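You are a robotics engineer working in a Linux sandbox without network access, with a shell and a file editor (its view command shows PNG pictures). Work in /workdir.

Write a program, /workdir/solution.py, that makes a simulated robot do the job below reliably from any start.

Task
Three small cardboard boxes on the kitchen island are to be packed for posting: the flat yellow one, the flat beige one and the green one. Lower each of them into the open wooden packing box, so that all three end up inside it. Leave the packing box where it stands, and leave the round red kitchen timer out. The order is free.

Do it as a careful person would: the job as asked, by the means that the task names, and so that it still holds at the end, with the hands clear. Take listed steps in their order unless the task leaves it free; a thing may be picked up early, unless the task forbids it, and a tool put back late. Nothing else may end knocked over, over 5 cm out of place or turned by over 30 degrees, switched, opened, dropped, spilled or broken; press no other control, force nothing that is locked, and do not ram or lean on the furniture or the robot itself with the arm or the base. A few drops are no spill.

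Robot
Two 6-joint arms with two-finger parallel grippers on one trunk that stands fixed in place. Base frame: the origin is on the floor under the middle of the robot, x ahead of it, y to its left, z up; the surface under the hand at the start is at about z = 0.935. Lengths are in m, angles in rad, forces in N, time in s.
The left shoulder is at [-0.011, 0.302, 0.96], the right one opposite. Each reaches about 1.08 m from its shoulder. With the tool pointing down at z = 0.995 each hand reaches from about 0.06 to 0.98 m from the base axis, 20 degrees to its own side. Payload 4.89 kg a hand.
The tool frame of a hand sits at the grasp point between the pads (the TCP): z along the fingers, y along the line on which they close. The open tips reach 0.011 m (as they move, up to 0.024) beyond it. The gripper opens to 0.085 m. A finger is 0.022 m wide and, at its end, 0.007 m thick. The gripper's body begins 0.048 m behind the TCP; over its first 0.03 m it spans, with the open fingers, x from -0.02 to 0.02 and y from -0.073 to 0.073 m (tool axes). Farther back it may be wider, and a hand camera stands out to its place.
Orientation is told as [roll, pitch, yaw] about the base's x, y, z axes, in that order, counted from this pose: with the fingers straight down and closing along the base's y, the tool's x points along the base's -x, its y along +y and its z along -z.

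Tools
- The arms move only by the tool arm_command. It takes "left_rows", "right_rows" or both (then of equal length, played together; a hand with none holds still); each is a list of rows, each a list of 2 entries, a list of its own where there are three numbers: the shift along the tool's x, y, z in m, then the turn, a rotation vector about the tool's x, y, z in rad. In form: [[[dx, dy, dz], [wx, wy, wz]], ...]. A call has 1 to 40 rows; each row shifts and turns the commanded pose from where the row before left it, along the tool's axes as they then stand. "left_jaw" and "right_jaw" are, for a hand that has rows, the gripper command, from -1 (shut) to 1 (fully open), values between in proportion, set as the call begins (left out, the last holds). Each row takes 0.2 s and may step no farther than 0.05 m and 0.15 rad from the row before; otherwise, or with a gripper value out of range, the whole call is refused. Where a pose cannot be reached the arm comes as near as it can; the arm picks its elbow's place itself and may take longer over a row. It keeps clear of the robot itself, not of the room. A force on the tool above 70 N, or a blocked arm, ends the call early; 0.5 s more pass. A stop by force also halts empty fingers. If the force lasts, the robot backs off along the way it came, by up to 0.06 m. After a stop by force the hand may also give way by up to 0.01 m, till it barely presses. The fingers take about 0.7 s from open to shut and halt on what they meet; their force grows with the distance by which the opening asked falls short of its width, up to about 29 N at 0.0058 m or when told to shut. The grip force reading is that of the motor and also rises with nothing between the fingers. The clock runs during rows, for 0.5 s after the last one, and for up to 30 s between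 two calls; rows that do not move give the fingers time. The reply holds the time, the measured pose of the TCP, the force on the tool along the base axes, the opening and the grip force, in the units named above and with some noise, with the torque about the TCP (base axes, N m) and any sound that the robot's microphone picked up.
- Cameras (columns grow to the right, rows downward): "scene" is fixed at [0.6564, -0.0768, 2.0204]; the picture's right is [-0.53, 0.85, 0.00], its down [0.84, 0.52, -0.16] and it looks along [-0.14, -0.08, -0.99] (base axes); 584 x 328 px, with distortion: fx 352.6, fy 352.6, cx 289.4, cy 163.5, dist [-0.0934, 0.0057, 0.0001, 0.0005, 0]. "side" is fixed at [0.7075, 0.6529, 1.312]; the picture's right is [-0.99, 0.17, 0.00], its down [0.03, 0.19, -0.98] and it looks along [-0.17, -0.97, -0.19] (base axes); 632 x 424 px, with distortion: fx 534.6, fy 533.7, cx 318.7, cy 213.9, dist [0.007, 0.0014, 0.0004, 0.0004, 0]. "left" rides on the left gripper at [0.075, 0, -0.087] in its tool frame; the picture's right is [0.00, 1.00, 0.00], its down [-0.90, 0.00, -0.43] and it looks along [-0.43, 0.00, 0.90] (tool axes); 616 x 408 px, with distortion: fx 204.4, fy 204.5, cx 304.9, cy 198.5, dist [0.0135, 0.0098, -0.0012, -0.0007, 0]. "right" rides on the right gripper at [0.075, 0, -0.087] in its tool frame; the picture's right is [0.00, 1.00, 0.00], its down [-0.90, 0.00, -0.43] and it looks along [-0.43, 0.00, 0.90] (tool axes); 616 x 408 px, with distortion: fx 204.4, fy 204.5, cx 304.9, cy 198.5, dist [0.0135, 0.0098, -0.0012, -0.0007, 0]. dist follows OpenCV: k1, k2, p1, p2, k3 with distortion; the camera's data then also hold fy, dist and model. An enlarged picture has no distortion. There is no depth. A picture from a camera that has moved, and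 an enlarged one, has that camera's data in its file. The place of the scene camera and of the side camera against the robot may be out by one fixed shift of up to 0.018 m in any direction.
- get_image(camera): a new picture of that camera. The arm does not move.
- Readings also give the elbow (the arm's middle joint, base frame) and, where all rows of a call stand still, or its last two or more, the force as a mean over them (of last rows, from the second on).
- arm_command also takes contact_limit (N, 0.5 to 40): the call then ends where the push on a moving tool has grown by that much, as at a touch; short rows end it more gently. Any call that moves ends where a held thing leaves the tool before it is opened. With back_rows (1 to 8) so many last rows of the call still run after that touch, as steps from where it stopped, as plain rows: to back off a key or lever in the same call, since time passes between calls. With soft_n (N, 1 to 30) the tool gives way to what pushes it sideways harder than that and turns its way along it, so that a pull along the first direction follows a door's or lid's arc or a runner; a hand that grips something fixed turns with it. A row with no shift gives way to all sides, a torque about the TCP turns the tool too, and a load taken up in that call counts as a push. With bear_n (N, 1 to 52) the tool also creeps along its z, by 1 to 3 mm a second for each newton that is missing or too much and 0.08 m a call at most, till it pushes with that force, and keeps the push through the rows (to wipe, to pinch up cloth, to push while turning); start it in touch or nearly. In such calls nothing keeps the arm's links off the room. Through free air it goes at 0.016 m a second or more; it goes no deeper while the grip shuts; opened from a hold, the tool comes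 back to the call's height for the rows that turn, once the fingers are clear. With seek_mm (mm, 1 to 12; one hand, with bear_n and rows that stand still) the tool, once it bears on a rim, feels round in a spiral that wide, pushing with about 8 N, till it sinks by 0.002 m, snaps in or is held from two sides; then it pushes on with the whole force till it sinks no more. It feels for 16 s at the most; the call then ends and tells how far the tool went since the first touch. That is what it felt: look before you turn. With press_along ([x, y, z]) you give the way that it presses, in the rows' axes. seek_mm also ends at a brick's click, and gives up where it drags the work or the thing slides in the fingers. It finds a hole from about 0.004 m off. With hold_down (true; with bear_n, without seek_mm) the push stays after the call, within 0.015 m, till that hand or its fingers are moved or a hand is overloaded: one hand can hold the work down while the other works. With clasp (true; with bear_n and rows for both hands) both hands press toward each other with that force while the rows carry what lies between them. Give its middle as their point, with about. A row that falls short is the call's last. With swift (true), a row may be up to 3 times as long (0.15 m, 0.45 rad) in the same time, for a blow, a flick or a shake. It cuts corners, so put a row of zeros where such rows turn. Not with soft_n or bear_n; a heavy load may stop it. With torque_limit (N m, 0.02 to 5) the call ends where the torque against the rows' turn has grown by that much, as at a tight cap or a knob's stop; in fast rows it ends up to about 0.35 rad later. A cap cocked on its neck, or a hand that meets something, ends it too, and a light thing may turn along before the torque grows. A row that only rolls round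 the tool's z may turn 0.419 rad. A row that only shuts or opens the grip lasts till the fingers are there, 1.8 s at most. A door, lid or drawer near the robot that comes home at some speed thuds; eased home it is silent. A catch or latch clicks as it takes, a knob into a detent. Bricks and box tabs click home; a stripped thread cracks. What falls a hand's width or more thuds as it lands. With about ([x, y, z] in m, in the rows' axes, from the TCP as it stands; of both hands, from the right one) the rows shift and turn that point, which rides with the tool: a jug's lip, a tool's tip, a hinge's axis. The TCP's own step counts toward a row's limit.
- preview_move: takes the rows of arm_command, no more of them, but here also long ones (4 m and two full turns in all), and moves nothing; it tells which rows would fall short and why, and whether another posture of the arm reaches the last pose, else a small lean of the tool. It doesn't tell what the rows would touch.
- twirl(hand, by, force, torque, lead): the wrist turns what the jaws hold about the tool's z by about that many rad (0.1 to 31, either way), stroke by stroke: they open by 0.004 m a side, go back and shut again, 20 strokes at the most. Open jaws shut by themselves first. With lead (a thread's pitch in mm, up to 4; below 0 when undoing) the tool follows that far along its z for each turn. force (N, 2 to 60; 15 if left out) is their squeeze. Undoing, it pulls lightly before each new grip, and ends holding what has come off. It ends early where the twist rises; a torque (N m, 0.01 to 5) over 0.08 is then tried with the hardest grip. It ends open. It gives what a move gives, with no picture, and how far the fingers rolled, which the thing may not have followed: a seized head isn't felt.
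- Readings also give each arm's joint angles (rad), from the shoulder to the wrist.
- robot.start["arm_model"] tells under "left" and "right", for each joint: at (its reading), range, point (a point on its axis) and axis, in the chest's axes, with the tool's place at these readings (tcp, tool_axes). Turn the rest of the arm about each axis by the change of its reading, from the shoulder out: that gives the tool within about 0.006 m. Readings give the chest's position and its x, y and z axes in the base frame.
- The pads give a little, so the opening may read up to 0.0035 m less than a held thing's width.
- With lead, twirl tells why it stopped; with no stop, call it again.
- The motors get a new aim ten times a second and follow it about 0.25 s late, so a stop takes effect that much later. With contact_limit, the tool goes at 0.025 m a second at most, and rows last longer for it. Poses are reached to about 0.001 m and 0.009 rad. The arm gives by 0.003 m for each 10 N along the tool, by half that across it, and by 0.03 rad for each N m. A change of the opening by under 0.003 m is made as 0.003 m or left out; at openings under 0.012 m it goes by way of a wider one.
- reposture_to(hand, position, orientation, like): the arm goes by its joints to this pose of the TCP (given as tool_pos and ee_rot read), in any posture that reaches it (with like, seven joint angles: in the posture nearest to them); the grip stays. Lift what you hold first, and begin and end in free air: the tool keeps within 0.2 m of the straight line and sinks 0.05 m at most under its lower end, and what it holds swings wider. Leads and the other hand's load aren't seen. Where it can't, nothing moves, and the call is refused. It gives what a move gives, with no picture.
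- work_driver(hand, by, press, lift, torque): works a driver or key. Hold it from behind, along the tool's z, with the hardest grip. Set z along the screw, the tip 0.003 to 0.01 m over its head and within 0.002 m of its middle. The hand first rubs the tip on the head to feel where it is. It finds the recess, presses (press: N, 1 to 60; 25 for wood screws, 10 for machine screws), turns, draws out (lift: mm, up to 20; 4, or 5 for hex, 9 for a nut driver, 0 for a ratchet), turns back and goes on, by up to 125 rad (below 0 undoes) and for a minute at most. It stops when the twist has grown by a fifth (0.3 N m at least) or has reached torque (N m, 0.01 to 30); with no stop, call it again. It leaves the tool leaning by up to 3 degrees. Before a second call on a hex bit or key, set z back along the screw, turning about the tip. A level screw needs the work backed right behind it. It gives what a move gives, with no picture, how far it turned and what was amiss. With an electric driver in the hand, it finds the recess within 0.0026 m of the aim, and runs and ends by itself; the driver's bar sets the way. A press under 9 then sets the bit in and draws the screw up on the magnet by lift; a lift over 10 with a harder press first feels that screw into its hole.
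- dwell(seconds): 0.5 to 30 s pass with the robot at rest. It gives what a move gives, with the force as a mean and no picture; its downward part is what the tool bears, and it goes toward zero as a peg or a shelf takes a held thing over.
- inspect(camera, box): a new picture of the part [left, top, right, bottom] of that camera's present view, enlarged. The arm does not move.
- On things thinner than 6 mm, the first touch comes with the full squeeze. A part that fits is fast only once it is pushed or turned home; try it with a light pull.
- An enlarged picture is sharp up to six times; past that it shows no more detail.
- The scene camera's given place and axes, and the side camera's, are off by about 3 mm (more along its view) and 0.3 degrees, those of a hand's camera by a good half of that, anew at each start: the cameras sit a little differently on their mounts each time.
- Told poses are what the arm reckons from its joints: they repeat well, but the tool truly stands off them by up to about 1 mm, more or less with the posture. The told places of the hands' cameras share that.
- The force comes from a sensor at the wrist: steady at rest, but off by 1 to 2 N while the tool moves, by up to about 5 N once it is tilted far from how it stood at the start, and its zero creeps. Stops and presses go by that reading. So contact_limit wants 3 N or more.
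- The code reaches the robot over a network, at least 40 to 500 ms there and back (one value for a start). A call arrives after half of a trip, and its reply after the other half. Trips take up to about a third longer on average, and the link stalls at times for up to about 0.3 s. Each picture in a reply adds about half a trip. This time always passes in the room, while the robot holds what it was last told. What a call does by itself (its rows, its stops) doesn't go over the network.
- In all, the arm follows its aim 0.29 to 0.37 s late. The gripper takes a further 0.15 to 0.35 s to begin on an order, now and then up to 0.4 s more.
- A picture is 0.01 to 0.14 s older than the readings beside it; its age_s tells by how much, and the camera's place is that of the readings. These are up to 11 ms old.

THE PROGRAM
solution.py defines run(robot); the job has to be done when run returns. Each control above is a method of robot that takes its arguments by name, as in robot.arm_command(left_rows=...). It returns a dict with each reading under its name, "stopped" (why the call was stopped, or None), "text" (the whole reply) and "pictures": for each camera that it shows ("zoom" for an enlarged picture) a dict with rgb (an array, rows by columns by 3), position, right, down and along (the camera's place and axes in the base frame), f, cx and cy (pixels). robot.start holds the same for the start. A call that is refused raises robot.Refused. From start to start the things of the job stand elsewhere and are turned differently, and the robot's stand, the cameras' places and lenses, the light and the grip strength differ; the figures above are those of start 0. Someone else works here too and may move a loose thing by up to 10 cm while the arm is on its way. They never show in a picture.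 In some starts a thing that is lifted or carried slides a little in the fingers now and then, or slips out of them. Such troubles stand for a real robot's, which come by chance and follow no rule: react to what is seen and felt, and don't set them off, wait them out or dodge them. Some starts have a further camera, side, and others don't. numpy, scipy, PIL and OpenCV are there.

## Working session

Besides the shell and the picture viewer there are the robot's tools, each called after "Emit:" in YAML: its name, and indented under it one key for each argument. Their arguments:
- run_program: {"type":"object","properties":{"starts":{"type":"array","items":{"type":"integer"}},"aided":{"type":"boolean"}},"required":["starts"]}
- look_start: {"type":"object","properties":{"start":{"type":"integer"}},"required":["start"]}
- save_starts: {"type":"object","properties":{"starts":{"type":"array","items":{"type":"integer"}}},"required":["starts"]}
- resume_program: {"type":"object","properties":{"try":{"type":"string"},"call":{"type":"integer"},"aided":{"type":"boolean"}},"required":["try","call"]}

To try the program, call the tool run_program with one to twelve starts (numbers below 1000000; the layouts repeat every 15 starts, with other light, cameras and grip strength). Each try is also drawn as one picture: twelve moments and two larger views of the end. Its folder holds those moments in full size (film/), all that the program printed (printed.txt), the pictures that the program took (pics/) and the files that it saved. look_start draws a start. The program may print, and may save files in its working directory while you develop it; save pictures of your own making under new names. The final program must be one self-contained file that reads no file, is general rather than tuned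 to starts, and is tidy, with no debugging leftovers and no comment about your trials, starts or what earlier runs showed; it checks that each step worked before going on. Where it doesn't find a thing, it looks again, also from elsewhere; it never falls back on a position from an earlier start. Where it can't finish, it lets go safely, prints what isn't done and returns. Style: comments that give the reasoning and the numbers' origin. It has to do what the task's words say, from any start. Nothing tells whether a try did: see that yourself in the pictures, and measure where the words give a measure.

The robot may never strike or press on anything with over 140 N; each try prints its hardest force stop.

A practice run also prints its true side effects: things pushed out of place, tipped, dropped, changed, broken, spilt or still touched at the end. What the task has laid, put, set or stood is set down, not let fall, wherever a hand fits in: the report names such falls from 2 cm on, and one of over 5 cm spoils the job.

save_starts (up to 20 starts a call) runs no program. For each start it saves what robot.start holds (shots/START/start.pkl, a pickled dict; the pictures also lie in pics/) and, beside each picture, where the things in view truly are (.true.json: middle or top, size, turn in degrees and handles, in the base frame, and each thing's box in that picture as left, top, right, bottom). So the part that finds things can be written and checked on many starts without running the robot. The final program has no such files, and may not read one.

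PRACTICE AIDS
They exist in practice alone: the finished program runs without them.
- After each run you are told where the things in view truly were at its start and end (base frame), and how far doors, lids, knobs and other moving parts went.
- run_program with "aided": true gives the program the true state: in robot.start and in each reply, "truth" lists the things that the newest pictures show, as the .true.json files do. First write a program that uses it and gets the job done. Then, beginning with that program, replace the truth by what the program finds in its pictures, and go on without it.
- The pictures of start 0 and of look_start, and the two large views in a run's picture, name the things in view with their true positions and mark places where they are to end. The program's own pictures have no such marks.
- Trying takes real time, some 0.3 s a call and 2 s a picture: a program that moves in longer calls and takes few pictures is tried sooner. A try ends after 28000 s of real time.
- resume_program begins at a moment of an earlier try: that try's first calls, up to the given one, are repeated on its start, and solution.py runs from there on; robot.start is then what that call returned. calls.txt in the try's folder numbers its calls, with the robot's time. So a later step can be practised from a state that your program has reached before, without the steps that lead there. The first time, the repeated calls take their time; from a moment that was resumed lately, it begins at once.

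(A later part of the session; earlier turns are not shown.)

View /workdir/dev/m.png

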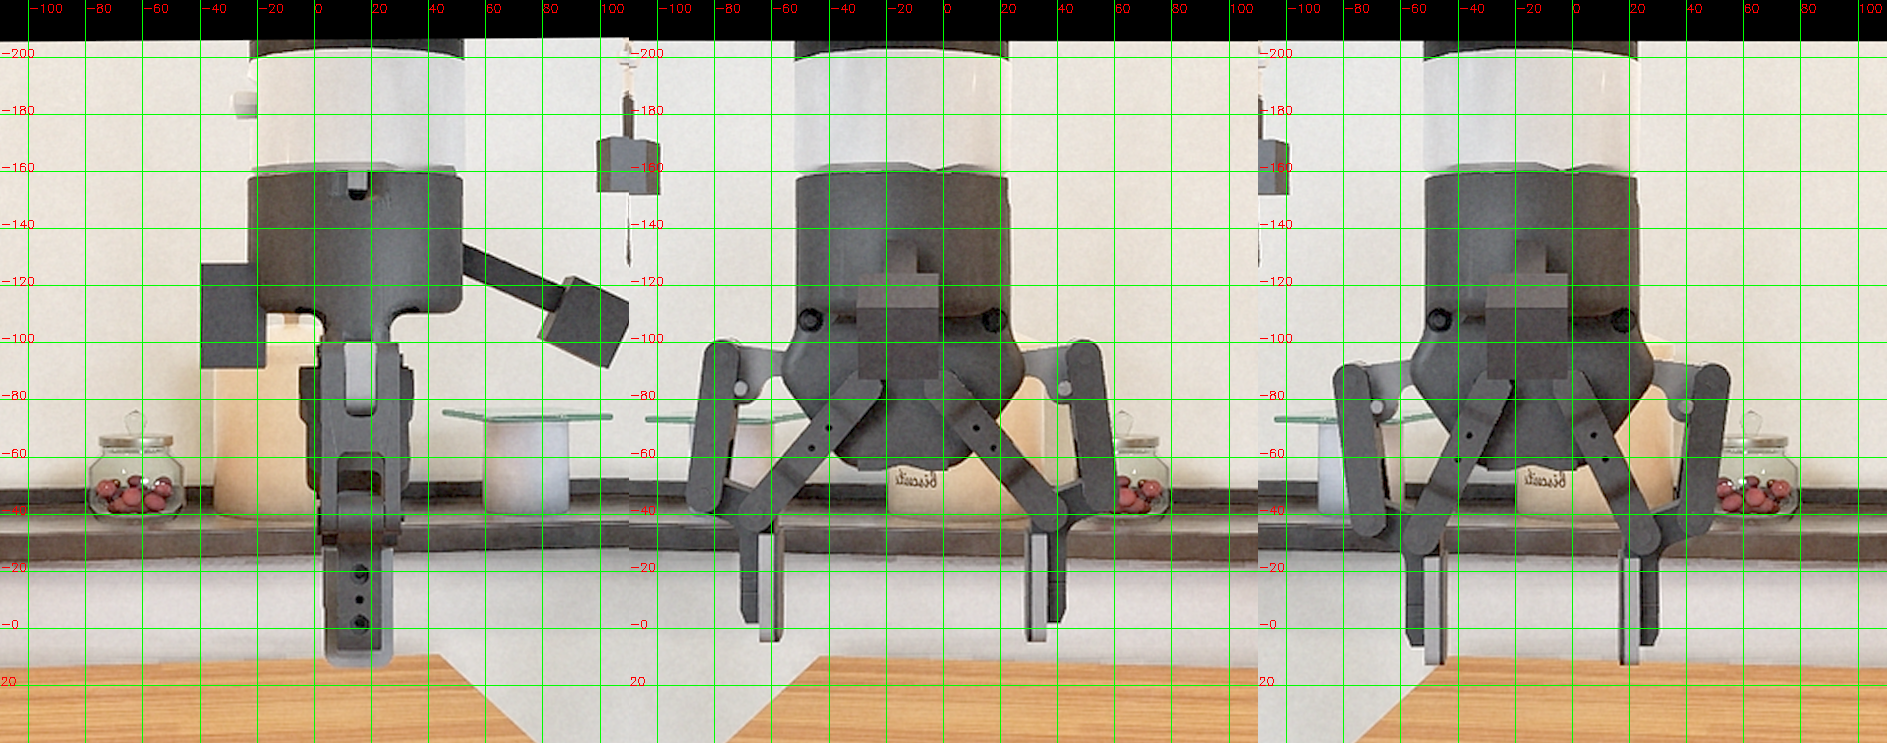

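```bash
cd /workdir; mkdir -p src; cat > src/a_geom.py <<'E'
import itertools
from dataclasses import dataclass

import cv2
import numpy as np
from scipy import ndimage
from scipy.spatial.transform import Rotation

# ---------------------------------------------------------------------------
# The things (m). Sizes are the things' own; all places come from pictures.
# ---------------------------------------------------------------------------
TABLE = 0.935                      # height of the island's top, from the task
SIZE = {
    "yellow": np.array([0.060, 0.084, 0.022]),
    "beige": np.array([0.060, 0.084, 0.022]),
    "green": np.array([0.088, 0.024, 0.072]),
    "crate": np.array([0.200, 0.120, 0.100]),    # the packing box, outside
    "timer": np.array([0.062, 0.062, 0.062]),    # a box round its body and dial
}
CARTONS = ("yellow", "beige", "green")
WALL = 0.010                       # thickness of the crate's walls and floor
RIM = TABLE + SIZE["crate"][2]
HANDS = ("left", "right")

EX, EY, EZ = np.eye(3)
DOWN = np.diag([-1.0, 1.0, -1.0])  # tool axes at roll = pitch = yaw = 0
CORNERS = np.array(list(itertools.product((-0.5, 0.5), repeat=3)))


class Setback(Exception):
    """A step did not come out as planned: let go safely, look again, replan."""


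# ---------------------------------------------------------------------------
# Geometry. A pose is a 4 x 4 matrix; solids are (poses, half sizes) of boxes.
# ---------------------------------------------------------------------------
def turn(rotvec):
    return Rotation.from_rotvec(rotvec).as_matrix()


def pose(axes=np.eye(3), place=(0.0, 0.0, 0.0)):
    axes, place = np.asarray(axes), np.asarray(place)
    out = np.zeros(np.broadcast_shapes(axes.shape[:-2], place.shape[:-1]) + (4, 4))
    out[..., :3, :3], out[..., :3, 3], out[..., 3, 3] = axes, place, 1.0
    return out


def shifted(T, by):
    return pose(place=by) @ T


def turned(T, rotvec, about):
    axes = turn(rotvec)
    return pose(axes, about - axes @ about) @ T


def apply(T, points):
    return points @ np.swapaxes(T[..., :3, :3], -1, -2) + T[..., None, :3, 3]


def unit(v):
    return v / np.maximum(np.linalg.norm(v, axis=-1, keepdims=True), 1e-9)


def wrap(angle):
    return (angle + np.pi) % (2 * np.pi) - np.pi


def corners(name, T):
    return apply(T, CORNERS * SIZE[name])


def up_axis(T):
    """Index and upward direction of the thing's most nearly vertical axis."""
    k = int(np.argmax(np.abs(T[2, :3])))
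    return k, T[:3, k] * np.sign(T[2, k])


def levelled(T):
    """The pose turned about its middle till its up axis is vertical."""
    up = up_axis(T)[1]
    return turned(T, unit(np.cross(up, EZ)) * np.arccos(min(up[2], 1.0)), T[:3, 3])


def spans(*boxes):
    """Solids from (x0, x1, y0, y1, z0, z1) extents."""
    b = np.array(boxes, float).reshape(-1, 3, 2)
    return pose(place=b.mean(2)), np.abs(b[..., 1] - b[..., 0]) / 2


def placed(T, solids):
    """The solids as carried by one pose or by each of several poses."""
    T = np.reshape(T, (-1, 1, 4, 4))
    return (T @ solids[0]).reshape(-1, 4, 4), np.tile(solids[1], (len(T), 1))


def joined(*solids):
    return (np.concatenate([np.zeros((0, 4, 4))] + [s[0] for s in solids]),
            np.concatenate([np.zeros((0, 3))] + [s[1] for s in solids]))


def solids_of(name, T):
    if name != "crate":
        return placed(T, (pose()[None], SIZE[name][None] / 2))
    x, y, z = SIZE[name] / 2
    walls = [(s * x, s * (x - WALL), -y, y, -z, z) for s in (-1, 1)]
    walls += [(-x, x, s * y, s * (y - WALL), -z, z) for s in (-1, 1)]
    return placed(T, spans(*walls))


def clearance(a, b, enough=0.05):
    """Least gap between two sets of solids (separating axes; < 0 is overlap)."""
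    (Ta, ha), (Tb, hb) = a, b
    apart = Ta[:, None, :3, 3] - Tb[None, :, :3, 3]
    reach = [(np.abs(T[:, :3, :3]) @ h[..., None])[..., 0] for T, h in (a, b)]
    i, j = np.nonzero((np.abs(apart) - reach[0][:, None] - reach[1]).max(-1) < enough)
    if not len(i):
        return enough
    A, B = Ta[i, :3, :3], Tb[j, :3, :3]
    rows_a, rows_b = A.swapaxes(1, 2), B.swapaxes(1, 2)
    mixed = np.cross(rows_a[:, :, None], rows_b[:, None]).reshape(-1, 9, 3)
    axes = unit(np.concatenate([rows_a, rows_b, mixed], 1))
    gap = (np.abs(axes @ apart[i, j, :, None]) - np.abs(axes @ A) @ ha[i, :, None]
           - np.abs(axes @ B) @ hb[j, :, None])
    return min(enough, float(gap.max(1).min()))


def lowest(solids):
    T, half = solids
    return float((T[:, 2, 3] - (np.abs(T[:, 2, :3]) * half).sum(1)).min())


# ---------------------------------------------------------------------------
# The robot's shape and reach.
# ---------------------------------------------------------------------------
FULL_OPEN = 0.085


def tip_reach(width):
    """How far the tips stand beyond the TCP. The fingers swing on 0.0575 m
    links, which gives the task's 0.011 m when open and 0.024 m near shut."""
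    return np.sqrt(0.0575 ** 2 - (0.037 - (FULL_OPEN - width) / 2) ** 2) - 0.033


def gripper(width):
    """The hand in its tool frame: the task's figures, filled in with measures
    from side views of the gripper."""
    w, tip = width / 2, tip_reach(width)
    knuckle = max(w + 0.032, 0.069)
    return spans(
        *[(-0.011, 0.011, s * w, s * (w + 0.007), tip - 0.038, tip) for s in (-1, 1)],
        *[(-0.009, 0.009, s * w, s * (w + 0.014), tip - 0.045, tip - 0.006) for s in (-1, 1)],
        (-0.015, 0.015, -knuckle, knuckle, -0.095, tip - 0.044),    # linkage
        (-0.020, 0.020, -0.043, 0.043, -0.104, -0.048),             # palm
        (-0.040, 0.040, -0.040, 0.040, -0.300, -0.103),             # body and wrist
        (-0.056, -0.030, -0.020, 0.020, -0.122, -0.084),            # block at its back
        (0.062, 0.101, -0.016, 0.016, -0.130, -0.084))              # camera


class Arm:
    """Closed-form kinematics of one arm, elbow up, from the robot's arm model."""
    MIN_BEND = 0.25     # rad; a straighter elbow gains only 6 mm and steers badly
    MAX_ROLL = 2.90     # rad; the wrist's range is 3.05

    def __init__(self, start, hand):
        model = start["arm_model"][hand]
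        p = np.array(model["point"]) + start["chest position"]
        across = np.array(model["axis"][1])
        self.base = p[0]
        self.upper_offset, self.fore_offset, self.wrist_offset = (p[[1, 3, 5]] - p[0]) @ across
        self.upper = np.linalg.norm(np.cross(p[3] - p[1], across))
        self.fore = np.linalg.norm(p[4] - p[3])
        self.wrist = np.linalg.norm(np.cross(p[6] - p[5], model["axis"][6]))
        self.tool = (np.array(model["tcp"]) - model["point"][5]) @ np.array(model["tool_axes"])[2]
        self.span = np.sqrt(self.upper ** 2 + self.fore ** 2
                            + 2 * self.upper * self.fore * np.cos(self.MIN_BEND))

    def _solve(self, T):
        x, z = T[..., :3, 0], T[..., :3, 2]
        centre = T[..., :3, 3] - self.tool * z - self.base
        radius = np.maximum(np.hypot(centre[..., 0], centre[..., 1]), 0.13)
        pan = np.arctan2(centre[..., 1], centre[..., 0]) - np.arcsin(self.wrist_offset / radius)
        across = np.stack([-np.sin(pan), np.cos(pan), 0 * pan], -1)
        link = unit(np.cross(z, across))
        wrist = centre - self.wrist_offset * across - self.wrist * link
        roll = np.arctan2((np.cross(x, link) * z).sum(-1), -(x * link).sum(-1))
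        return pan, across, link, wrist, roll

    def pan(self, T):
        return self._solve(T)[0]

    def stretch(self, T):
        """Shoulder to wrist distance as a share of the longest allowed."""
        return np.linalg.norm(self._solve(T)[3], axis=-1) / self.span

    def reaches(self, T):
        return (self.stretch(T) <= 1) & (np.abs(self._solve(T)[4]) <= self.MAX_ROLL)

    def leaning(self, T, about, most=0.8):
        """T, leaned outward about a point by as little as brings it in reach
        (the tool then adds its own length to the arm's), or None."""
        outward = unit((about - self.base) * (1, 1, 0))
        tries = turned(T, np.arange(0, most + 1e-6, 0.01)[:, None] * np.cross(outward, EZ), about)
        fit = np.nonzero(self.stretch(tries) <= 1)[0]
        return tries[fit[0]] if len(fit) and self.reaches(tries[fit[0]]) else None

    def links(self, T):
        """Boxes round upper arm, forearm and wrist for an array of tool poses."""
        _, across, link, wrist, _ = self._solve(T)
        d = np.linalg.norm(wrist, axis=-1, keepdims=True)
        along = (d ** 2 + self.upper ** 2 - self.fore ** 2) / (2 * d)
        elbow = (wrist * along + np.cross(wrist, across)
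                 * np.sqrt(np.maximum(self.upper ** 2 - along ** 2, 0))) / d
        out = []
        for a, b, offset, radius, half_width in (
                (0 * elbow, elbow, self.upper_offset, 0.055, 0.06),
                (elbow, wrist, self.fore_offset, 0.045, 0.06),
                (wrist, wrist + self.wrist * link, self.wrist_offset / 2, 0.045, 0.115)):
            x = unit(b - a)
            middle = self.base + (a + b) / 2 + offset * across
            half = [np.linalg.norm(b[0] - a[0]) / 2 + radius, half_width, radius]
            out.append((pose(np.stack([x, across, np.cross(x, across)], -1), middle),
                        np.tile(half, (len(T), 1))))
        return joined(*out)

    def between(self, a, b, step=0.02, swing=0.1):
        """Poses from a to b along the straight line. Yaw and lean change evenly,
        and yaw goes the way round that the wrist's range allows."""
        ends = []
        for T in (a, b):
            z = T[:3, 2]
            lean = unit(np.cross(-EZ, z)) * np.arccos(np.clip(-z[2], -1, 1))
            x = turn(-lean) @ T[:3, 0]
            pan = self.pan(T)
            ends.append(np.r_[T[:3, 3], lean, pan + wrap(np.arctan2(-x[1], -x[0]) - pan)])
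        change = ends[1] - ends[0]
        n = int(max(np.linalg.norm(change[:3]) / step, np.linalg.norm(change[3:]) / swing)) + 1
        v = ends[0] + np.arange(1, n + 1)[:, None] / n * change
        return pose(turn(v[:, 3:6]) @ turn(v[:, 6:] * EZ) @ DOWN, v[:, :3])


E
cat > src/c_plan.py <<'E'
# ---------------------------------------------------------------------------
# Planning: how to take a carton and where to set it down.
# ---------------------------------------------------------------------------
GRIP_DEPTH = 0.020      # of the pads over a carton's side; deeper, and the knuckles
#                         would meet the rim when an upright carton is set down
TIP_GAP = 0.004         # tips above the surface: four times the arm's error
OPEN_ROOM = 0.018       # extra opening on the way to a carton
LET_GO_ROOM = 0.008     # extra opening that frees it
MIN_GAP = 0.003         # least planned gap: hand camera (2 mm) plus arm (1 mm)
GOOD_GAP = 0.008        # more than this earns a plan nothing
OVER = 0.020            # a carried carton passes this far over the rim


@dataclass
class Grasp:
    name: str
    hand: str
    width: float        # of the carton between the pads
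    opening: float      # of the jaws on the way down
    way: np.ndarray     # tool poses from above the carton down to the grip
    held: np.ndarray    # pose of the carton in the tool frame, once gripped
    cost: float
    square: bool        # the pads lie parallel to the carton's faces


@dataclass
class Placing:
    rest: np.ndarray    # pose of the carton once it is set down
    way: np.ndarray     # tool poses from above the spot down to it
    cost: float


def tightness(gap):
    """Cost of a narrow gap, in the planner's unit: one radian of lean."""
    return 150 * max(GOOD_GAP - gap, 0)


def squared(held):
    """An in-hand pose as the pads force it: centred, and parallel to them."""
    k = int(np.argmax(np.abs(held[1, :3])))
    axis = held[:3, k] * np.sign(held[1, k])
    held = turned(held, unit(np.cross(axis, EY)) * np.arccos(min(axis[1], 1.0)), held[:3, 3])
    return shifted(held, -held[1, 3] * EY)


class Planner:
    def __init__(self, arms, things):
        self.arms, self.things = arms, things

    def obstacles(self, but=None):
        return joined(*[solids_of(n, T) for n, T in self.things.items() if n != but])

    def is_packed(self, name):
        """Wholly within the walls and under the rim, give or take the 4 mm
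        to which a carton's corners are known."""
        if name not in self.things or "crate" not in self.things:
            return False
        local = apply(np.linalg.inv(self.things["crate"]), corners(name, self.things[name]))
        return bool((np.abs(local) <= SIZE["crate"] / 2 - (WALL, WALL, 0) + 0.004).all())

    def gap(self, hand, way, widths, obstacles, load=None):
        """Least gap of arm, hand and load to the obstacles along the way."""
        links = self.arms[hand].links(way)
        parts = joined(*[placed(way, gripper(w)) for w in widths])
        if lowest(parts) < TABLE + TIP_GAP / 2:
            return -1.0
        if load is not None:
            parts = joined(parts, placed(way, load))
        # The links' boxes are rough, and no sensor feels them: 0.01 m more.
        return min(clearance(parts, obstacles), clearance(links, obstacles) - 0.01)

    def rise(self, hand, tool, about, heights, along=EZ):
        """Tool poses at these heights over a pose, each leaned into reach."""
        way = [self.arms[hand].leaning(shifted(tool, along * h), about + along * h) for h in heights]
        return None if any(T is None for T in way) else np.array(way)

    def grips(self, name, T):
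        """All grips from above as (cost, tool pose, width, square), best first.
        Pitching about the closing line keeps the pads flat on the carton and is
        cheap; rolling makes the carton tip as the jaws shut, so it is dear."""
        size, (k, up) = SIZE[name], up_axis(T)
        depth = min(GRIP_DEPTH, size[k] - TIP_GAP)
        out = []
        for g in range(3):
            if g == k or size[g] > FULL_OPEN - 0.010:
                continue
            length = size[3 - k - g]
            for sign, pitch, roll, slide in itertools.product(
                    (1, -1), np.radians((0, 8, -8, 16, -16, 24, -24, 32, -32, 40, -40)),
                    np.radians((0, 5, -5, 10, -10)), (0, 0.15, -0.15, 0.3, -0.3)):
                y = sign * T[:3, g]
                x = np.cross(up, y)
                axes = turn(x * roll) @ turn(y * pitch) @ np.stack([x, y, -up], 1)
                # The lowest corner of the two tips goes to the grip's depth.
                sag = 0.011 * abs(np.sin(pitch)) + (size[g] / 2 + 0.007) * abs(np.sin(roll))
                tips = (T[:3, 3] + up * (size[k] / 2 - depth + sag)
                        + x * (slide * length + 0.006 * axes[:, 2] @ x))
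                cost = abs(pitch) + 6 * abs(roll) + 1.5 * abs(slide) + 2 * size[g]
                out.append((cost, pose(axes, tips - axes[:, 2] * tip_reach(size[g])), size[g], roll == 0))
        return sorted(out, key=lambda grip: grip[0])

    def grasps(self, name, hand, T=None, most=12):
        """The best few grips that this hand can get to."""
        T = self.things[name] if T is None else T
        arm, obstacles, grips = self.arms[hand], self.obstacles(but=name), self.grips(name, T)
        found = []
        for (cost, tool, width, square), ok in zip(grips, arm.reaches(np.array([g[1] for g in grips]))):
            if not ok:
                continue
            if len(found) >= most and cost > found[most - 1].cost:
                break
            opening = min(width + OPEN_ROOM, FULL_OPEN)
            if self.gap(hand, tool[None], (width,), obstacles) < MIN_GAP:
                continue
            for along in (EZ, -tool[:3, 2] / -tool[2, 2]):
                way = self.rise(hand, tool, tool[:3, 3], (0.10, 0.07, 0.035, 0.015, 0), along)
                if way is None:
                    continue
                gap = self.gap(hand, way, (width, opening), obstacles)
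                if gap >= MIN_GAP:
                    found.append(Grasp(name, hand, width, opening, way, squared(np.linalg.inv(tool) @ T),
                                       cost + tightness(gap) + 0.3 * arm.stretch(tool), square))
                    found.sort(key=lambda grasp: grasp.cost)
                    break
        return found[:most]

    def placing(self, grasp, held, rest, top, cost=0.0):
        """The way down to a resting pose, from where the carton's foot is at
        the height top. Where the reach asks for it the carton leans; at the
        end by no more than lets it settle on the same face."""
        name, hand = grasp.name, grasp.hand
        tool = rest @ np.linalg.inv(held)
        foot = corners(name, rest)[:, 2].min()
        way = self.rise(hand, tool, rest[:3, 3], np.linspace(top - foot, 0, 8))
        if way is None:
            return None
        leans = np.arccos(np.clip((np.einsum("nij,ij->n", way[:, :3, :3], tool[:3, :3]) - 1) / 2, -1, 1))
        if leans[-1] > 0.17:
            return None
        for T, height in zip(way, np.linspace(top, foot, 8)):
            T[2, 3] += height - corners(name, T @ held)[:, 2].min()
        under = [n for n in CARTONS if n in self.things and n != name
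                 and abs(corners(n, self.things[n])[:, 2].max() - foot) < 0.003]
        beside = joined(*[solids_of(n, T) for n, T in self.things.items() if n != name and n not in under])
        gap = min(self.gap(hand, way, (grasp.width,), beside, solids_of(name, held)),
                  self.gap(hand, way, (grasp.width + LET_GO_ROOM,), beside))
        if gap < MIN_GAP:
            return None
        return Placing(rest, way, cost + tightness(gap) + 3 * leans[-1] + leans[0])

    def resting(self, name, held, up, yaw, xy, floor):
        """Pose of a held carton set level on a floor, the pads closing along yaw."""
        y = np.array([np.cos(yaw), np.sin(yaw), 0])
        own_y, own_up = held[1, :3].round(), up
        axes = np.stack([np.cross(y, EZ), y, EZ], 1) @ np.stack([np.cross(own_y, own_up), own_y, own_up])
        return pose(axes, (*xy, floor + np.abs(own_up) @ SIZE[name] / 2))

    def packing(self, grasp, held):
        """The best way to set a held carton into the crate, or None.

        The hand is 0.14 m wide, so it only gets deep into the crate lengthwise
        and near the middle. Flat cartons are therefore stacked in the middle,
        and upright ones, held above the rim, go beside the stack."""
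        name, crate = grasp.name, self.things["crate"]
        packed = [n for n in CARTONS if n != name and self.is_packed(n)]
        k = int(np.argmax(np.abs(held[2, :3])))
        up = -np.sign(held[2, k]) * np.eye(3)[k]
        flat = SIZE[name][k] < 0.03
        heading = np.arctan2(crate[1, 0], crate[0, 0])
        best = None
        for yaw, x in itertools.product((heading, heading + np.pi), np.arange(-0.06, 0.0601, 0.003)):
            if flat and abs(x) > 0.02:
                continue
            rest = self.resting(name, held, up, yaw, crate[:2, 3] + x * crate[:2, 0], TABLE + WALL)
            column = placed(rest, (pose()[None], SIZE[name][None] / 2 + 0.1 * np.abs(up)))
            below = [n for n in packed if clearance(column, solids_of(n, self.things[n])) < 0.001]
            cost = 10 * abs(x) if flat else 0.0
            if below:
                base = max(below, key=lambda n: corners(n, self.things[n])[:, 2].max())
                rest[2, 3] += corners(base, self.things[base])[:, 2].max() - TABLE - WALL
                off = np.abs(np.linalg.inv(self.things[base]) @ rest[:, 3])[:3]
                off[up_axis(self.things[base])[0]] = -1
                if (off > SIZE[base] / 2 - 0.012).any() or corners(name, rest)[:, 2].max() > RIM:
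                    continue
                cost = 30 * off.max()
            if best is None or cost < best.cost:
                option = self.placing(grasp, held, rest, RIM + OVER, cost)
                if option and (best is None or option.cost < best.cost):
                    best = option
        return best

    def direct(self, name, T=None, hands=HANDS, most=12):
        """The best grasp from which the carton can go straight into the crate."""
        best, known = None, {}
        for hand in hands:
            for grasp in self.grasps(name, hand, T, most):
                if not grasp.square or best and grasp.cost >= best[0]:
                    continue
                key = (hand, np.abs(grasp.held).round(3).tobytes(),
                       np.sign(np.round(grasp.held[0, :3] @ grasp.held[2, :3].round(), 2)),
                       np.sign(grasp.held[0, 3].round(3)))
                if key not in known:
                    known[key] = self.packing(grasp, grasp.held)
                if known[key] and (best is None or grasp.cost + known[key].cost < best[0]):
                    best = (grasp.cost + known[key].cost, grasp, known[key])
        return best
E
cat > dev/truthw.py <<'E'
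import json,glob,pickle,numpy as np
def truth_things(things,M):
    out={}; seeds=[]
    for t in things:
        if 'size' not in t: continue
        T=M.pose(M.turn([0,0,np.radians(t['yaw'])]),t['centre'])
        if t['name']=='comb box': out['crate']=T
        elif t['name']=='stock cube box': out['green']=T
        elif t['name']=='seed box':
            if not any(np.allclose(T,s) for s in seeds): seeds.append(T)
        elif t['name']=='kitchen timer': T[2,3]=0.935+0.031; out['timer']=T
    seeds.sort(key=lambda T:T[0,3])
    for n,T in zip(('yellow','beige'),seeds): out[n]=T
    return out
def start_truth(i,M):
    th=[]
    for f in glob.glob(f'/workdir/shots/{i}/pics/*.true.json'): th+=json.load(open(f))['things']
    return truth_things(th,M)
def load(parts='abcde'):
    import types,sys
    M=types.ModuleType('sol'); sys.modules['sol']=M
    src=''.join(open(f).read() for f in sorted(glob.glob('/workdir/src/*.py')) if f.split('/')[-1][0] in parts)
    open('/workdir/dev/_cat.py','w').write(src)
    exec(compile(src,'/workdir/dev/_cat.py','exec'),M.__dict__); return M
E
cat > dev/tplan.py <<'E'
import sys,time; sys.path.insert(0,'dev')
from truthw import *
M=load('ac')
for i in range(15):
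    s=pickle.load(open(f'shots/{i}/start.pkl','rb'))
    arms={h:M.Arm(s,h) for h in M.HANDS}
    if i==0: print(vars(arms['left']),vars(arms['right']))
    th=start_truth(i,M); P=M.Planner(arms,th)
    for n in M.CARTONS:
        t0=time.time(); d=P.direct(n)
        def lean(T): return round(np.degrees(np.arccos(-T[2,2])))
        if d:
            c,g,p=d; print(i,n,g.hand,'cost %.2f %.2f'%(g.cost,p.cost),'lean',lean(g.way[-1]),lean(p.way[0]),lean(p.way[-1]),(np.linalg.inv(th['crate'])@p.rest)[:3,3].round(3),'%.1fs'%(time.time()-t0)); th[n]=p.rest
        else:
            print(i,n,'NO DIRECT',[(h,[(round(g.cost,2),lean(g.way[-1]),g.square) for g in P.grasps(n,h,most=1)]) for h in M.HANDS],'%.1fs'%(time.time()-t0))
            th.pop(n)
E
python3 dev/tplan.py
```

```text
{'base': array([0.06, 0.42, 0.96]), 'upper_offset': np.float64(-0.13802325999999995), 'fore_offset': np.float64(-0.007063999999999996), 'wrist_offset': np.float64(-0.13400791999999995), 'upper': np.float64(0.4250179913347386), 'fore': np.float64(0.39199061213248465), 'wrist': np.float64(0.10003207988231576), 'tool': np.float64(0.24201557999999998), 'span': np.float64(0.8106444884389197)} {'base': array([ 0.06, -0.42,  0.96]), 'upper_offset': np.float64(0.13801948999999997), 'fore_offset': np.float64(0.006981659999999999), 'wrist_offset': np.float64(0.13402734000000002), 'upper': np.float64(0.42503913379255376), 'fore': np.float64(0.3919914667438565), 'wrist': np.float64(0.10008156115381543), 'tool': np.float64(0.24201085999999994), 'span': np.float64(0.810666326449724)}
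0 yellow right cost 0.30 0.03 lean 0 2 0 [ 0.     0.    -0.029] 1.1s
0 beige right cost 0.33 0.03 lean 0 2 0 [ 0.     0.    -0.007] 0.2s
0 green right cost 0.26 0.30 lean 0 0 0 [-0.054  0.    -0.004] 1.7s
1 yellow right cost 0.36 0.00 lean 0 0 0 [-0.     0.    -0.029] 0.4s
1 beige right cost 0.39 0.00 lean 0 0 0 [-0.     0.    -0.007] 0.2s
1 green left cost 0.21 0.30 lean 0 0 0 [-0.051  0.    -0.004] 1.2s
2 yellow right cost 0.77 0.28 lean 8 8 8 [ 0.    -0.    -0.029] 3.1s
2 beige right cost 0.30 0.00 lean 0 0 0 [ 0.    -0.    -0.007] 0.3s
2 green left cost 0.20 0.30 lean 0 0 0 [-0.051  0.    -0.004] 1.1s
3 yellow right cost 0.34 0.00 lean 0 0 0 [ 0.     0.    -0.029] 0.3s
3 beige NO DIRECT [('left', []), ('right', [(np.float64(1.46), 10, np.False_)])] 0.3s
3 green left cost 0.23 0.30 lean 0 0 0 [-0.048  0.    -0.004] 1.4s
4 yellow right cost 0.35 0.05 lean 0 2 0 [ 0.     0.    -0.029] 0.3s
4 beige right cost 1.06 0.00 lean 24 24 24 [ 0.     0.    -0.007] 1.0s/workdir/dev/tplan.py:11: RuntimeWarning: invalid value encountered in arccos
  def lean(T): return round(np.degrees(np.arccos(-T[2,2])))
Traceback (most recent call last):
  File "/workdir/dev/tplan.py", line 13, in <module>
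    c,g,p=d; print(i,n,g.hand,'cost %.2f %.2f'%(g.cost,p.cost),'lean',lean(g.way[-1]),lean(p.way[0]),lean(p.way[-1]),(np.linalg.inv(th['crate'])@p.rest)[:3,3].round(3),'%.1fs'%(time.time()-t0)); th[n]=p.rest
                                                                      ~~~~^^^^^^^^^^^
  File "/workdir/dev/tplan.py", line 11, in lean
    def lean(T): return round(np.degrees(np.arccos(-T[2,2])))
                        ~~~~~^^^^^^^^^^^^^^^^^^^^^^^^^^^^^^^^
ValueError: cannot convert float NaN to integer
```

```bash
cd /workdir; sed -i 's/np.arccos(-T\[2,2\])/np.arccos(min(1,-T[2,2]))/' dev/tplan.py; python3 dev/tplan.py | tail -n +11
```

```text
3 yellow right cost 0.34 0.00 lean 0 0 0 [ 0.     0.    -0.029] 0.3s
3 beige NO DIRECT [('left', []), ('right', [(np.float64(1.46), 10, np.False_)])] 0.2s
3 green left cost 0.23 0.30 lean 0 0 0 [-0.048  0.    -0.004] 1.2s
4 yellow right cost 0.35 0.05 lean 0 2 0 [ 0.     0.    -0.029] 0.3s
4 beige right cost 1.06 0.00 lean 24 24 24 [ 0.     0.    -0.007] 0.9s
4 green left cost 0.32 0.30 lean 0 0 0 [-0.054  0.    -0.004] 0.8s
5 yellow right cost 0.26 0.00 lean 0 0 0 [ 0.     0.    -0.029] 0.3s
5 beige right cost 0.36 0.00 lean 0 0 0 [ 0.     0.    -0.007] 0.9s
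5 green left cost 0.18 0.30 lean 0 0 0 [ 0.051  0.    -0.004] 1.0s
6 yellow right cost 0.27 0.18 lean 0 7 0 [ 0.     0.    -0.029] 0.8s
6 beige right cost 0.32 0.22 lean 0 7 1 [ 0.     0.    -0.007] 0.5s
6 green right cost 0.25 0.41 lean 0 4 0 [-0.048  0.    -0.004] 1.5s
7 yellow right cost 0.33 0.00 lean 0 0 0 [ 0.    -0.    -0.029] 0.8s
7 beige NO DIRECT [('left', []), ('right', [(np.float64(1.59), 24, np.False_)])] 0.2s
7 green NO DIRECT [('left', [(np.float64(0.28), 0, np.True_)]), ('right', [])] 0.9s
8 yellow right cost 0.24 0.00 lean 0 0 0 [ 0.    -0.    -0.029] 0.3s
8 beige right cost 0.38 0.00 lean 0 0 0 [ 0.    -0.    -0.007] 0.2s
8 green left cost 0.25 0.30 lean 0 0 0 [-0.051  0.    -0.004] 2.0s
9 yellow right cost 0.31 0.00 lean 0 0 0 [ 0.     0.    -0.029] 1.7s
9 beige right cost 0.56 0.00 lean 8 8 8 [ 0.     0.    -0.007] 0.2s
9 green right cost 0.47 0.30 lean 0 0 0 [-0.051  0.    -0.004] 3.3s
10 yellow right cost 0.30 0.00 lean 0 0 0 [ 0.     0.    -0.029] 0.3s
10 beige right cost 0.38 0.00 lean 0 0 0 [ 0.     0.    -0.007] 0.2s
10 green left cost 0.26 0.30 lean 0 0 0 [-0.054  0.    -0.004] 1.0s
11 yellow left cost 0.28 0.18 lean 0 7 0 [ 0.     0.    -0.029] 0.6s
11 beige right cost 1.20 0.52 lean 32 34 32 [ 0.     0.    -0.007] 1.2s
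11 green left cost 0.23 0.38 lean 0 3 0 [-0.054  0.    -0.004] 1.0s
12 yellow right cost 0.30 0.00 lean 0 0 0 [ 0.    -0.    -0.029] 0.3s
12 beige right cost 0.37 0.00 lean 0 0 0 [ 0.    -0.    -0.007] 1.2s
12 green left cost 0.21 0.30 lean 0 0 0 [-0.054  0.    -0.004] 1.6s
13 yellow right cost 0.31 0.00 lean 0 0 0 [ 0.     0.    -0.029] 0.3s
13 beige right cost 0.32 0.00 lean 0 0 0 [ 0.     0.    -0.007] 0.4s
13 green left cost 0.23 0.30 lean 0 0 0 [ 0.054  0.    -0.004] 1.1s
14 yellow right cost 0.35 0.00 lean 0 0 0 [ 0.    -0.    -0.029] 0.3s
14 beige right cost 0.34 0.00 lean 0 0 0 [ 0.    -0.    -0.007] 0.3s
14 green left cost 0.30 0.30 lean 0 0 0 [ 0.048 -0.    -0.004] 1.4s/workdir/dev/_cat.py:182: RuntimeWarning: invalid value encountered in arcsin
  pan = np.arctan2(centre[..., 1], centre[..., 0]) - np.arcsin(self.wrist_offset / radius)
```

```bash
cd /workdir; sed -i 's/centre\[..., 1\]), 0.13)/centre[..., 1]), 0.14)/' src/a_geom.py
cat >> src/c_plan.py <<'E'

    def staging(self, name, is_bare):
        """A grasp, and a free spot on the island from which a second, upright
        grasp can pack the carton: for one that lies too far out or too near the
        crate for a good grip, or that only the wrong hand reaches."""
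        T = levelled(self.things[name])
        _, tool, width, _ = self.grips(name, T)[0]
        plain = squared(np.linalg.inv(tool) @ T)
        packers = [hand for hand in HANDS
                   if self.packing(Grasp(name, hand, width, width, None, plain, 0, True), plain)]
        grasps = sorted((g for hand in HANDS for g in self.grasps(name, hand, most=2)), key=lambda g: g.cost)
        spots = [np.array(xy) for xy in itertools.product(np.arange(0.40, 0.90, 0.025),
                                                          np.arange(-0.35, 0.351, 0.025))]
        # Short way there and short way on to the crate; 0.09 m round the spot
        # is room for the hand at any yaw.
        spots.sort(key=lambda xy: np.linalg.norm(xy - T[:2, 3])
                   + 0.5 * np.linalg.norm(xy - self.things["crate"][:2, 3]))
        obstacles = self.obstacles(but=name)
        for grasp, xy in itertools.product(grasps, spots):
            upright = pose(DOWN, (*xy, TABLE + 0.06))
            takers = [hand for hand in packers if self.arms[hand].stretch(upright) < 0.97]
            if (not takers or not is_bare(xy)
                    or clearance(spans((xy[0], xy[0], xy[1], xy[1], TABLE, RIM)), obstacles, 0.2) < 0.10):
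                continue
            for rest in self.stagings(grasp, grasp.held, xy):
                if self.direct(name, rest.rest, takers, most=1):
                    return grasp, rest
        return None

    def stagings(self, grasp, held, xy):
        """Ways to set a held carton down on a spot, the smallest turn first."""
        k = int(np.argmax(np.abs(held[2, :3])))
        up = -np.sign(held[2, k]) * np.eye(3)[k]
        yaw = np.arctan2(grasp.way[-1][1, 1], grasp.way[-1][0, 1])
        for by in np.radians((0, 30, -30, 60, -60, 90, -90)):
            option = self.placing(grasp, held, self.resting(grasp.name, held, up, yaw + by, xy, TABLE),
                                  TABLE + 0.03)
            if option and option.cost < 0.3:
                yield option


E
cat > src/d_job.py <<'E'
# ---------------------------------------------------------------------------
# Moving the robot.
# ---------------------------------------------------------------------------
CRUISE = RIM + 0.075    # TCP height at which a leaning, empty hand clears the rim
PARK = {"left": (0.33, 0.62, 1.25), "right": (0.33, -0.62, 1.25)}   # beside the island's work area
TOUCH = 5.0             # N; well above the force sensor's 1 to 2 N of error in motion


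class Hands:
    def __init__(self, robot):
        self.robot, self.now = robot, robot.start
        self.arms = {hand: Arm(robot.start, hand) for hand in HANDS}

    def tool(self, hand):
        axes = Rotation.from_euler("xyz", self.now[hand + "_ee_rot"]).as_matrix()
        return pose(axes @ DOWN, self.now[hand + "_tool_pos"])

    def width(self, hand):
        return self.now[hand + "_width"]

    def route(self, hand, way, step=0.04, swing=0.13):
        """Closely spaced poses from the present one through the given ones."""
        arm, poses = self.arms[hand], [self.tool(hand)]
        for goal in way:
            for T in arm.between(poses[-1], goal, step, swing):
                leaned = T if arm.stretch(T) <= 1.004 else arm.leaning(T, T[:3, 3])
                poses.append(T if leaned is None else leaned)
        return poses

    def follow(self, hand, way, step=0.04, swing=0.13, **options):
        """Move through the poses. Returns why the robot stopped short, or None."""
        poses, rows = self.route(hand, way, step, swing), []
        for a, b in zip(poses, poses[1:]):
            change = np.linalg.inv(a) @ b
            shift, spin = change[:3, 3], Rotation.from_matrix(change[:3, :3]).as_rotvec()
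            # A lean added for reach can take a row past its 0.05 m or 0.15 rad.
            n = int(max(np.linalg.norm(shift) / 0.049, np.linalg.norm(spin) / 0.149)) + 1
            rows += [[(turn(-spin * i / n) @ shift / n).tolist(), (spin / n).tolist()] for i in range(n)]
        for first in range(0, len(rows), 40):
            self.now = self.robot.arm_command(**{hand + "_rows": rows[first:first + 40]}, **options)
            if self.now["stopped"]:
                return self.now["stopped"]
        return None

    def move(self, hand, way, **options):
        """Like follow, for a move that must get to its end."""
        stopped = self.follow(hand, way, **options)
        if stopped:
            raise Setback(stopped)
        if np.linalg.norm(self.tool(hand)[:3, 3] - way[-1][:3, 3]) > 0.01:
            raise Setback(f"the {hand} hand fell short of its goal")

    def jaws(self, hand, width):
        """Drive the jaws to an opening; 0 shuts them with the full grip."""
        self.now = self.robot.arm_command(**{hand + "_rows": [[[0, 0, 0], [0, 0, 0]]] * 3,
                                             hand + "_jaw": self.jaw_value(width)})

    @staticmethod
    def jaw_value(width):
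        return float(np.clip(2 * width / FULL_OPEN - 1, -1, 1))

    def above(self, hand, T, height=CRUISE):
        """The pose raised to at least this height, and leaned into reach."""
        T = shifted(T, EZ * max(height - T[2, 3], 0))
        leaned = self.arms[hand].leaning(T, T[:3, 3])
        return T if leaned is None else leaned

    def travel(self, hand, goal, opening=None):
        """Take an empty hand up, and over everything, to a pose at cruising height."""
        here = self.tool(hand)
        if here[2, 3] < CRUISE - 0.005:
            self.move(hand, [self.above(hand, here)])
        self.move(hand, [goal], **({hand + "_jaw": self.jaw_value(opening)} if opening else {}))

    def park(self, hand):
        if np.linalg.norm(self.tool(hand)[:3, 3] - PARK[hand]) > 0.02:
            self.travel(hand, pose(DOWN, PARK[hand]), FULL_OPEN)


# ---------------------------------------------------------------------------
# The job.
# ---------------------------------------------------------------------------
def distance(name, a, b):
    """How far a thing's corners lie from their places in the other pose."""
    gaps = np.linalg.norm(corners(name, a)[:, None] - corners(name, b), axis=-1)
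    return gaps.min(1).max()


class Job:
    def __init__(self, robot):
        self.hands, self.things = Hands(robot), {}
        self.eyes = Eyes(robot, self.hands, self.things)
        self.planner = Planner(self.hands.arms, self.things)

    def plan(self, name):
        direct = self.planner.direct(name)
        if direct:
            return direct[1], None
        staged = self.planner.staging(name, self.eyes.is_bare)
        if not staged:
            raise Setback(f"no way to move the {name} carton")
        return staged[0], staged[1].rest[:2, 3]

    def pick(self, name):
        for _ in range(5):
            grasp, spot = self.plan(name)
            hand, planned = grasp.hand, self.things[name]
            self.hands.park(HANDS[hand == "left"])
            self.hands.travel(hand, self.hands.above(hand, grasp.way[0]), grasp.opening)
            self.eyes.look(hand, name)
            if distance(name, planned, self.things[name]) > 0.03:
                continue
            self.hands.move(hand, grasp.way[:3])
            self.eyes.look(hand, name)
            if distance(name, planned, self.things[name]) > 0.01:
                continue
            break
        way = self.things[name] @ np.linalg.inv(planned) @ grasp.way
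        self.hands.move(hand, way[2:], contact_limit=TOUCH)
        self.hands.jaws(hand, 0)
        print("gripped", name, self.hands.width(hand), self.hands.now[hand + "_finger_force"])
        if not -0.005 < self.hands.width(hand) - grasp.width < 0.003:
            raise Setback("missed")
        self.eyes.in_hand(hand, name, grasp.held)
        self.hands.move(hand, way[[3, 2]], step=0.02)
        return grasp, spot

    def put(self, grasp, spot):
        hand, name = grasp.hand, grasp.name
        held = self.eyes.in_hand(hand, name, grasp.held)
        placing = (self.planner.packing(grasp, held) if spot is None
                   else next(self.planner.stagings(grasp, held, spot), None))
        foot = corners(name, self.hands.tool(hand) @ held)[:, 2].min()
        top = self.hands.above(hand, self.hands.tool(hand), self.hands.tool(hand)[2, 3] + RIM + OVER - foot)
        self.hands.move(hand, [top, self.hands.above(hand, placing.way[0], top[2, 3]), placing.way[0]], step=0.03, swing=0.1)
        held = self.eyes.in_hand(hand, name, held)
        if spot is None:
            self.eyes.look(hand, "crate")
            placing = self.planner.packing(grasp, held)
        self.hands.move(hand, placing.way[:1])
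        stopped = self.hands.follow(hand, [*placing.way[1:], shifted(placing.way[-1], -0.008 * EZ)], contact_limit=TOUCH)
        print("down", stopped, (self.hands.tool(hand) - placing.way[-1])[:3, 3].round(4))
        if stopped and "left the tool" in stopped:
            raise Setback(stopped)
        self.eyes.in_hand(hand, name, held)
        self.hands.jaws(hand, grasp.width + LET_GO_ROOM)
        self.things[name] = placing.rest
        self.hands.move(hand, [*placing.way[-2::-1], self.hands.above(hand, placing.way[0])])
        self.eyes.look(hand, name)

    def run(self):
        for hand in HANDS:
            self.hands.park(hand)
        self.eyes.survey()
        for _ in range(10):
            left = [n for n in CARTONS if not self.planner.is_packed(n)]
            if not left:
                break
            try:
                self.put(*self.pick(left[0]))
            except Setback as why:
                print("SETBACK", why)
                for hand in HANDS:
                    self.hands.park(hand)
                self.eyes.survey()
        for hand in HANDS:
            self.hands.park(hand)
        self.eyes.survey()


E
cat > dev/aided_eyes.py <<'E'
import pickle
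LOG=[]
class Eyes:
    def __init__(s,robot,hands,things): s.r,s.h,s.things=robot,hands,things; s.last={}
    def is_bare(s,xy): return 0.52<xy[0] and abs(xy[1])<0.25
    def take(s,tag,cam,box=None,hand=None):
        r=s.r.get_image(camera=cam) if box is None else s.r.inspect(camera=cam,box=box)
        pic=list(r['pictures'].values())[0]
        LOG.append(dict(tag=tag,cam=cam,pic=pic,truth=r['truth'],tool=s.h.tool(hand) if hand else None,width=s.h.width(hand) if hand else None,t=s.h.now['t']))
        return r['truth']
    def upd(s,truth,tag,skip=None):
        seeds=[t for t in truth if t['name']=='seed box']
        items={}
        if 'yellow' not in s.things:
            seeds.sort(key=lambda t:t['centre'][0]); items.update(zip(('yellow','beige'),seeds))
        else:
            best=min(itertools.permutations(('yellow','beige'),len(seeds)),key=lambda p:sum(min(0.1,np.linalg.norm(s.things[n][:3,3]-t['centre'])) for n,t in zip(p,seeds)))
            items.update(zip(best,seeds))
        for t in truth:
            n={'comb box':'crate','stock cube box':'green','kitchen timer':'timer'}.get(t['name'])
            if n: items[n]=t
        for n,t in items.items():
            key=(t['centre'],t['yaw'],t['tilt'],t['size'])
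            if s.last.get(n)!=key: print('   truth',s.h.now['t'],tag,n,*key,t['foot_top_z'])
            s.last[n]=key
            R=turn([0,0,np.radians(t['yaw'])])
            h=t['foot_top_z'][1]-t['foot_top_z'][0]
            if n in CARTONS and t['tilt']>45:
                k=int(np.argmin(abs(SIZE[n]-h)))
                R=R@turn(np.pi/2*(EX if k==1 else EY)) if k!=2 else R
            T=pose(R,t['centre'])
            if n=='timer': T[2,3]=TABLE+0.031
            if n in s.things and n!='timer':
                T=min((T,turned(T,np.pi*EZ,T[:3,3])),key=lambda U:abs(U-s.things[n]).sum())
            s.things[n]=T
    def survey(s):
        s.upd(s.take('survey','scene'),'survey')
    def look(s,hand,name):
        s.upd(s.take('look '+name,hand,hand=hand),'look '+name)
    def in_hand(s,hand,name,held):
        s.things[name]=s.h.tool(hand)@held
        s.upd(s.take('held '+name,hand,hand=hand),'held '+name)
        p=(np.linalg.inv(s.h.tool(hand))@s.things[name])[:3,3]
        print('      in hand',p.round(4),'planned',held[:3,3].round(4),'w',s.h.width(hand))
        held=held.copy(); held[[0,2],3]=p[[0,2]]
        return held
def run(robot):
    LOG.clear()
    try: Job(robot).run()
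    finally: pickle.dump(LOG,open('log.pkl','wb'))
E
cat src/a_geom.py src/c_plan.py src/d_job.py dev/aided_eyes.py > solution.py; python3 -c "import solution"
```

```text
(no output)
```

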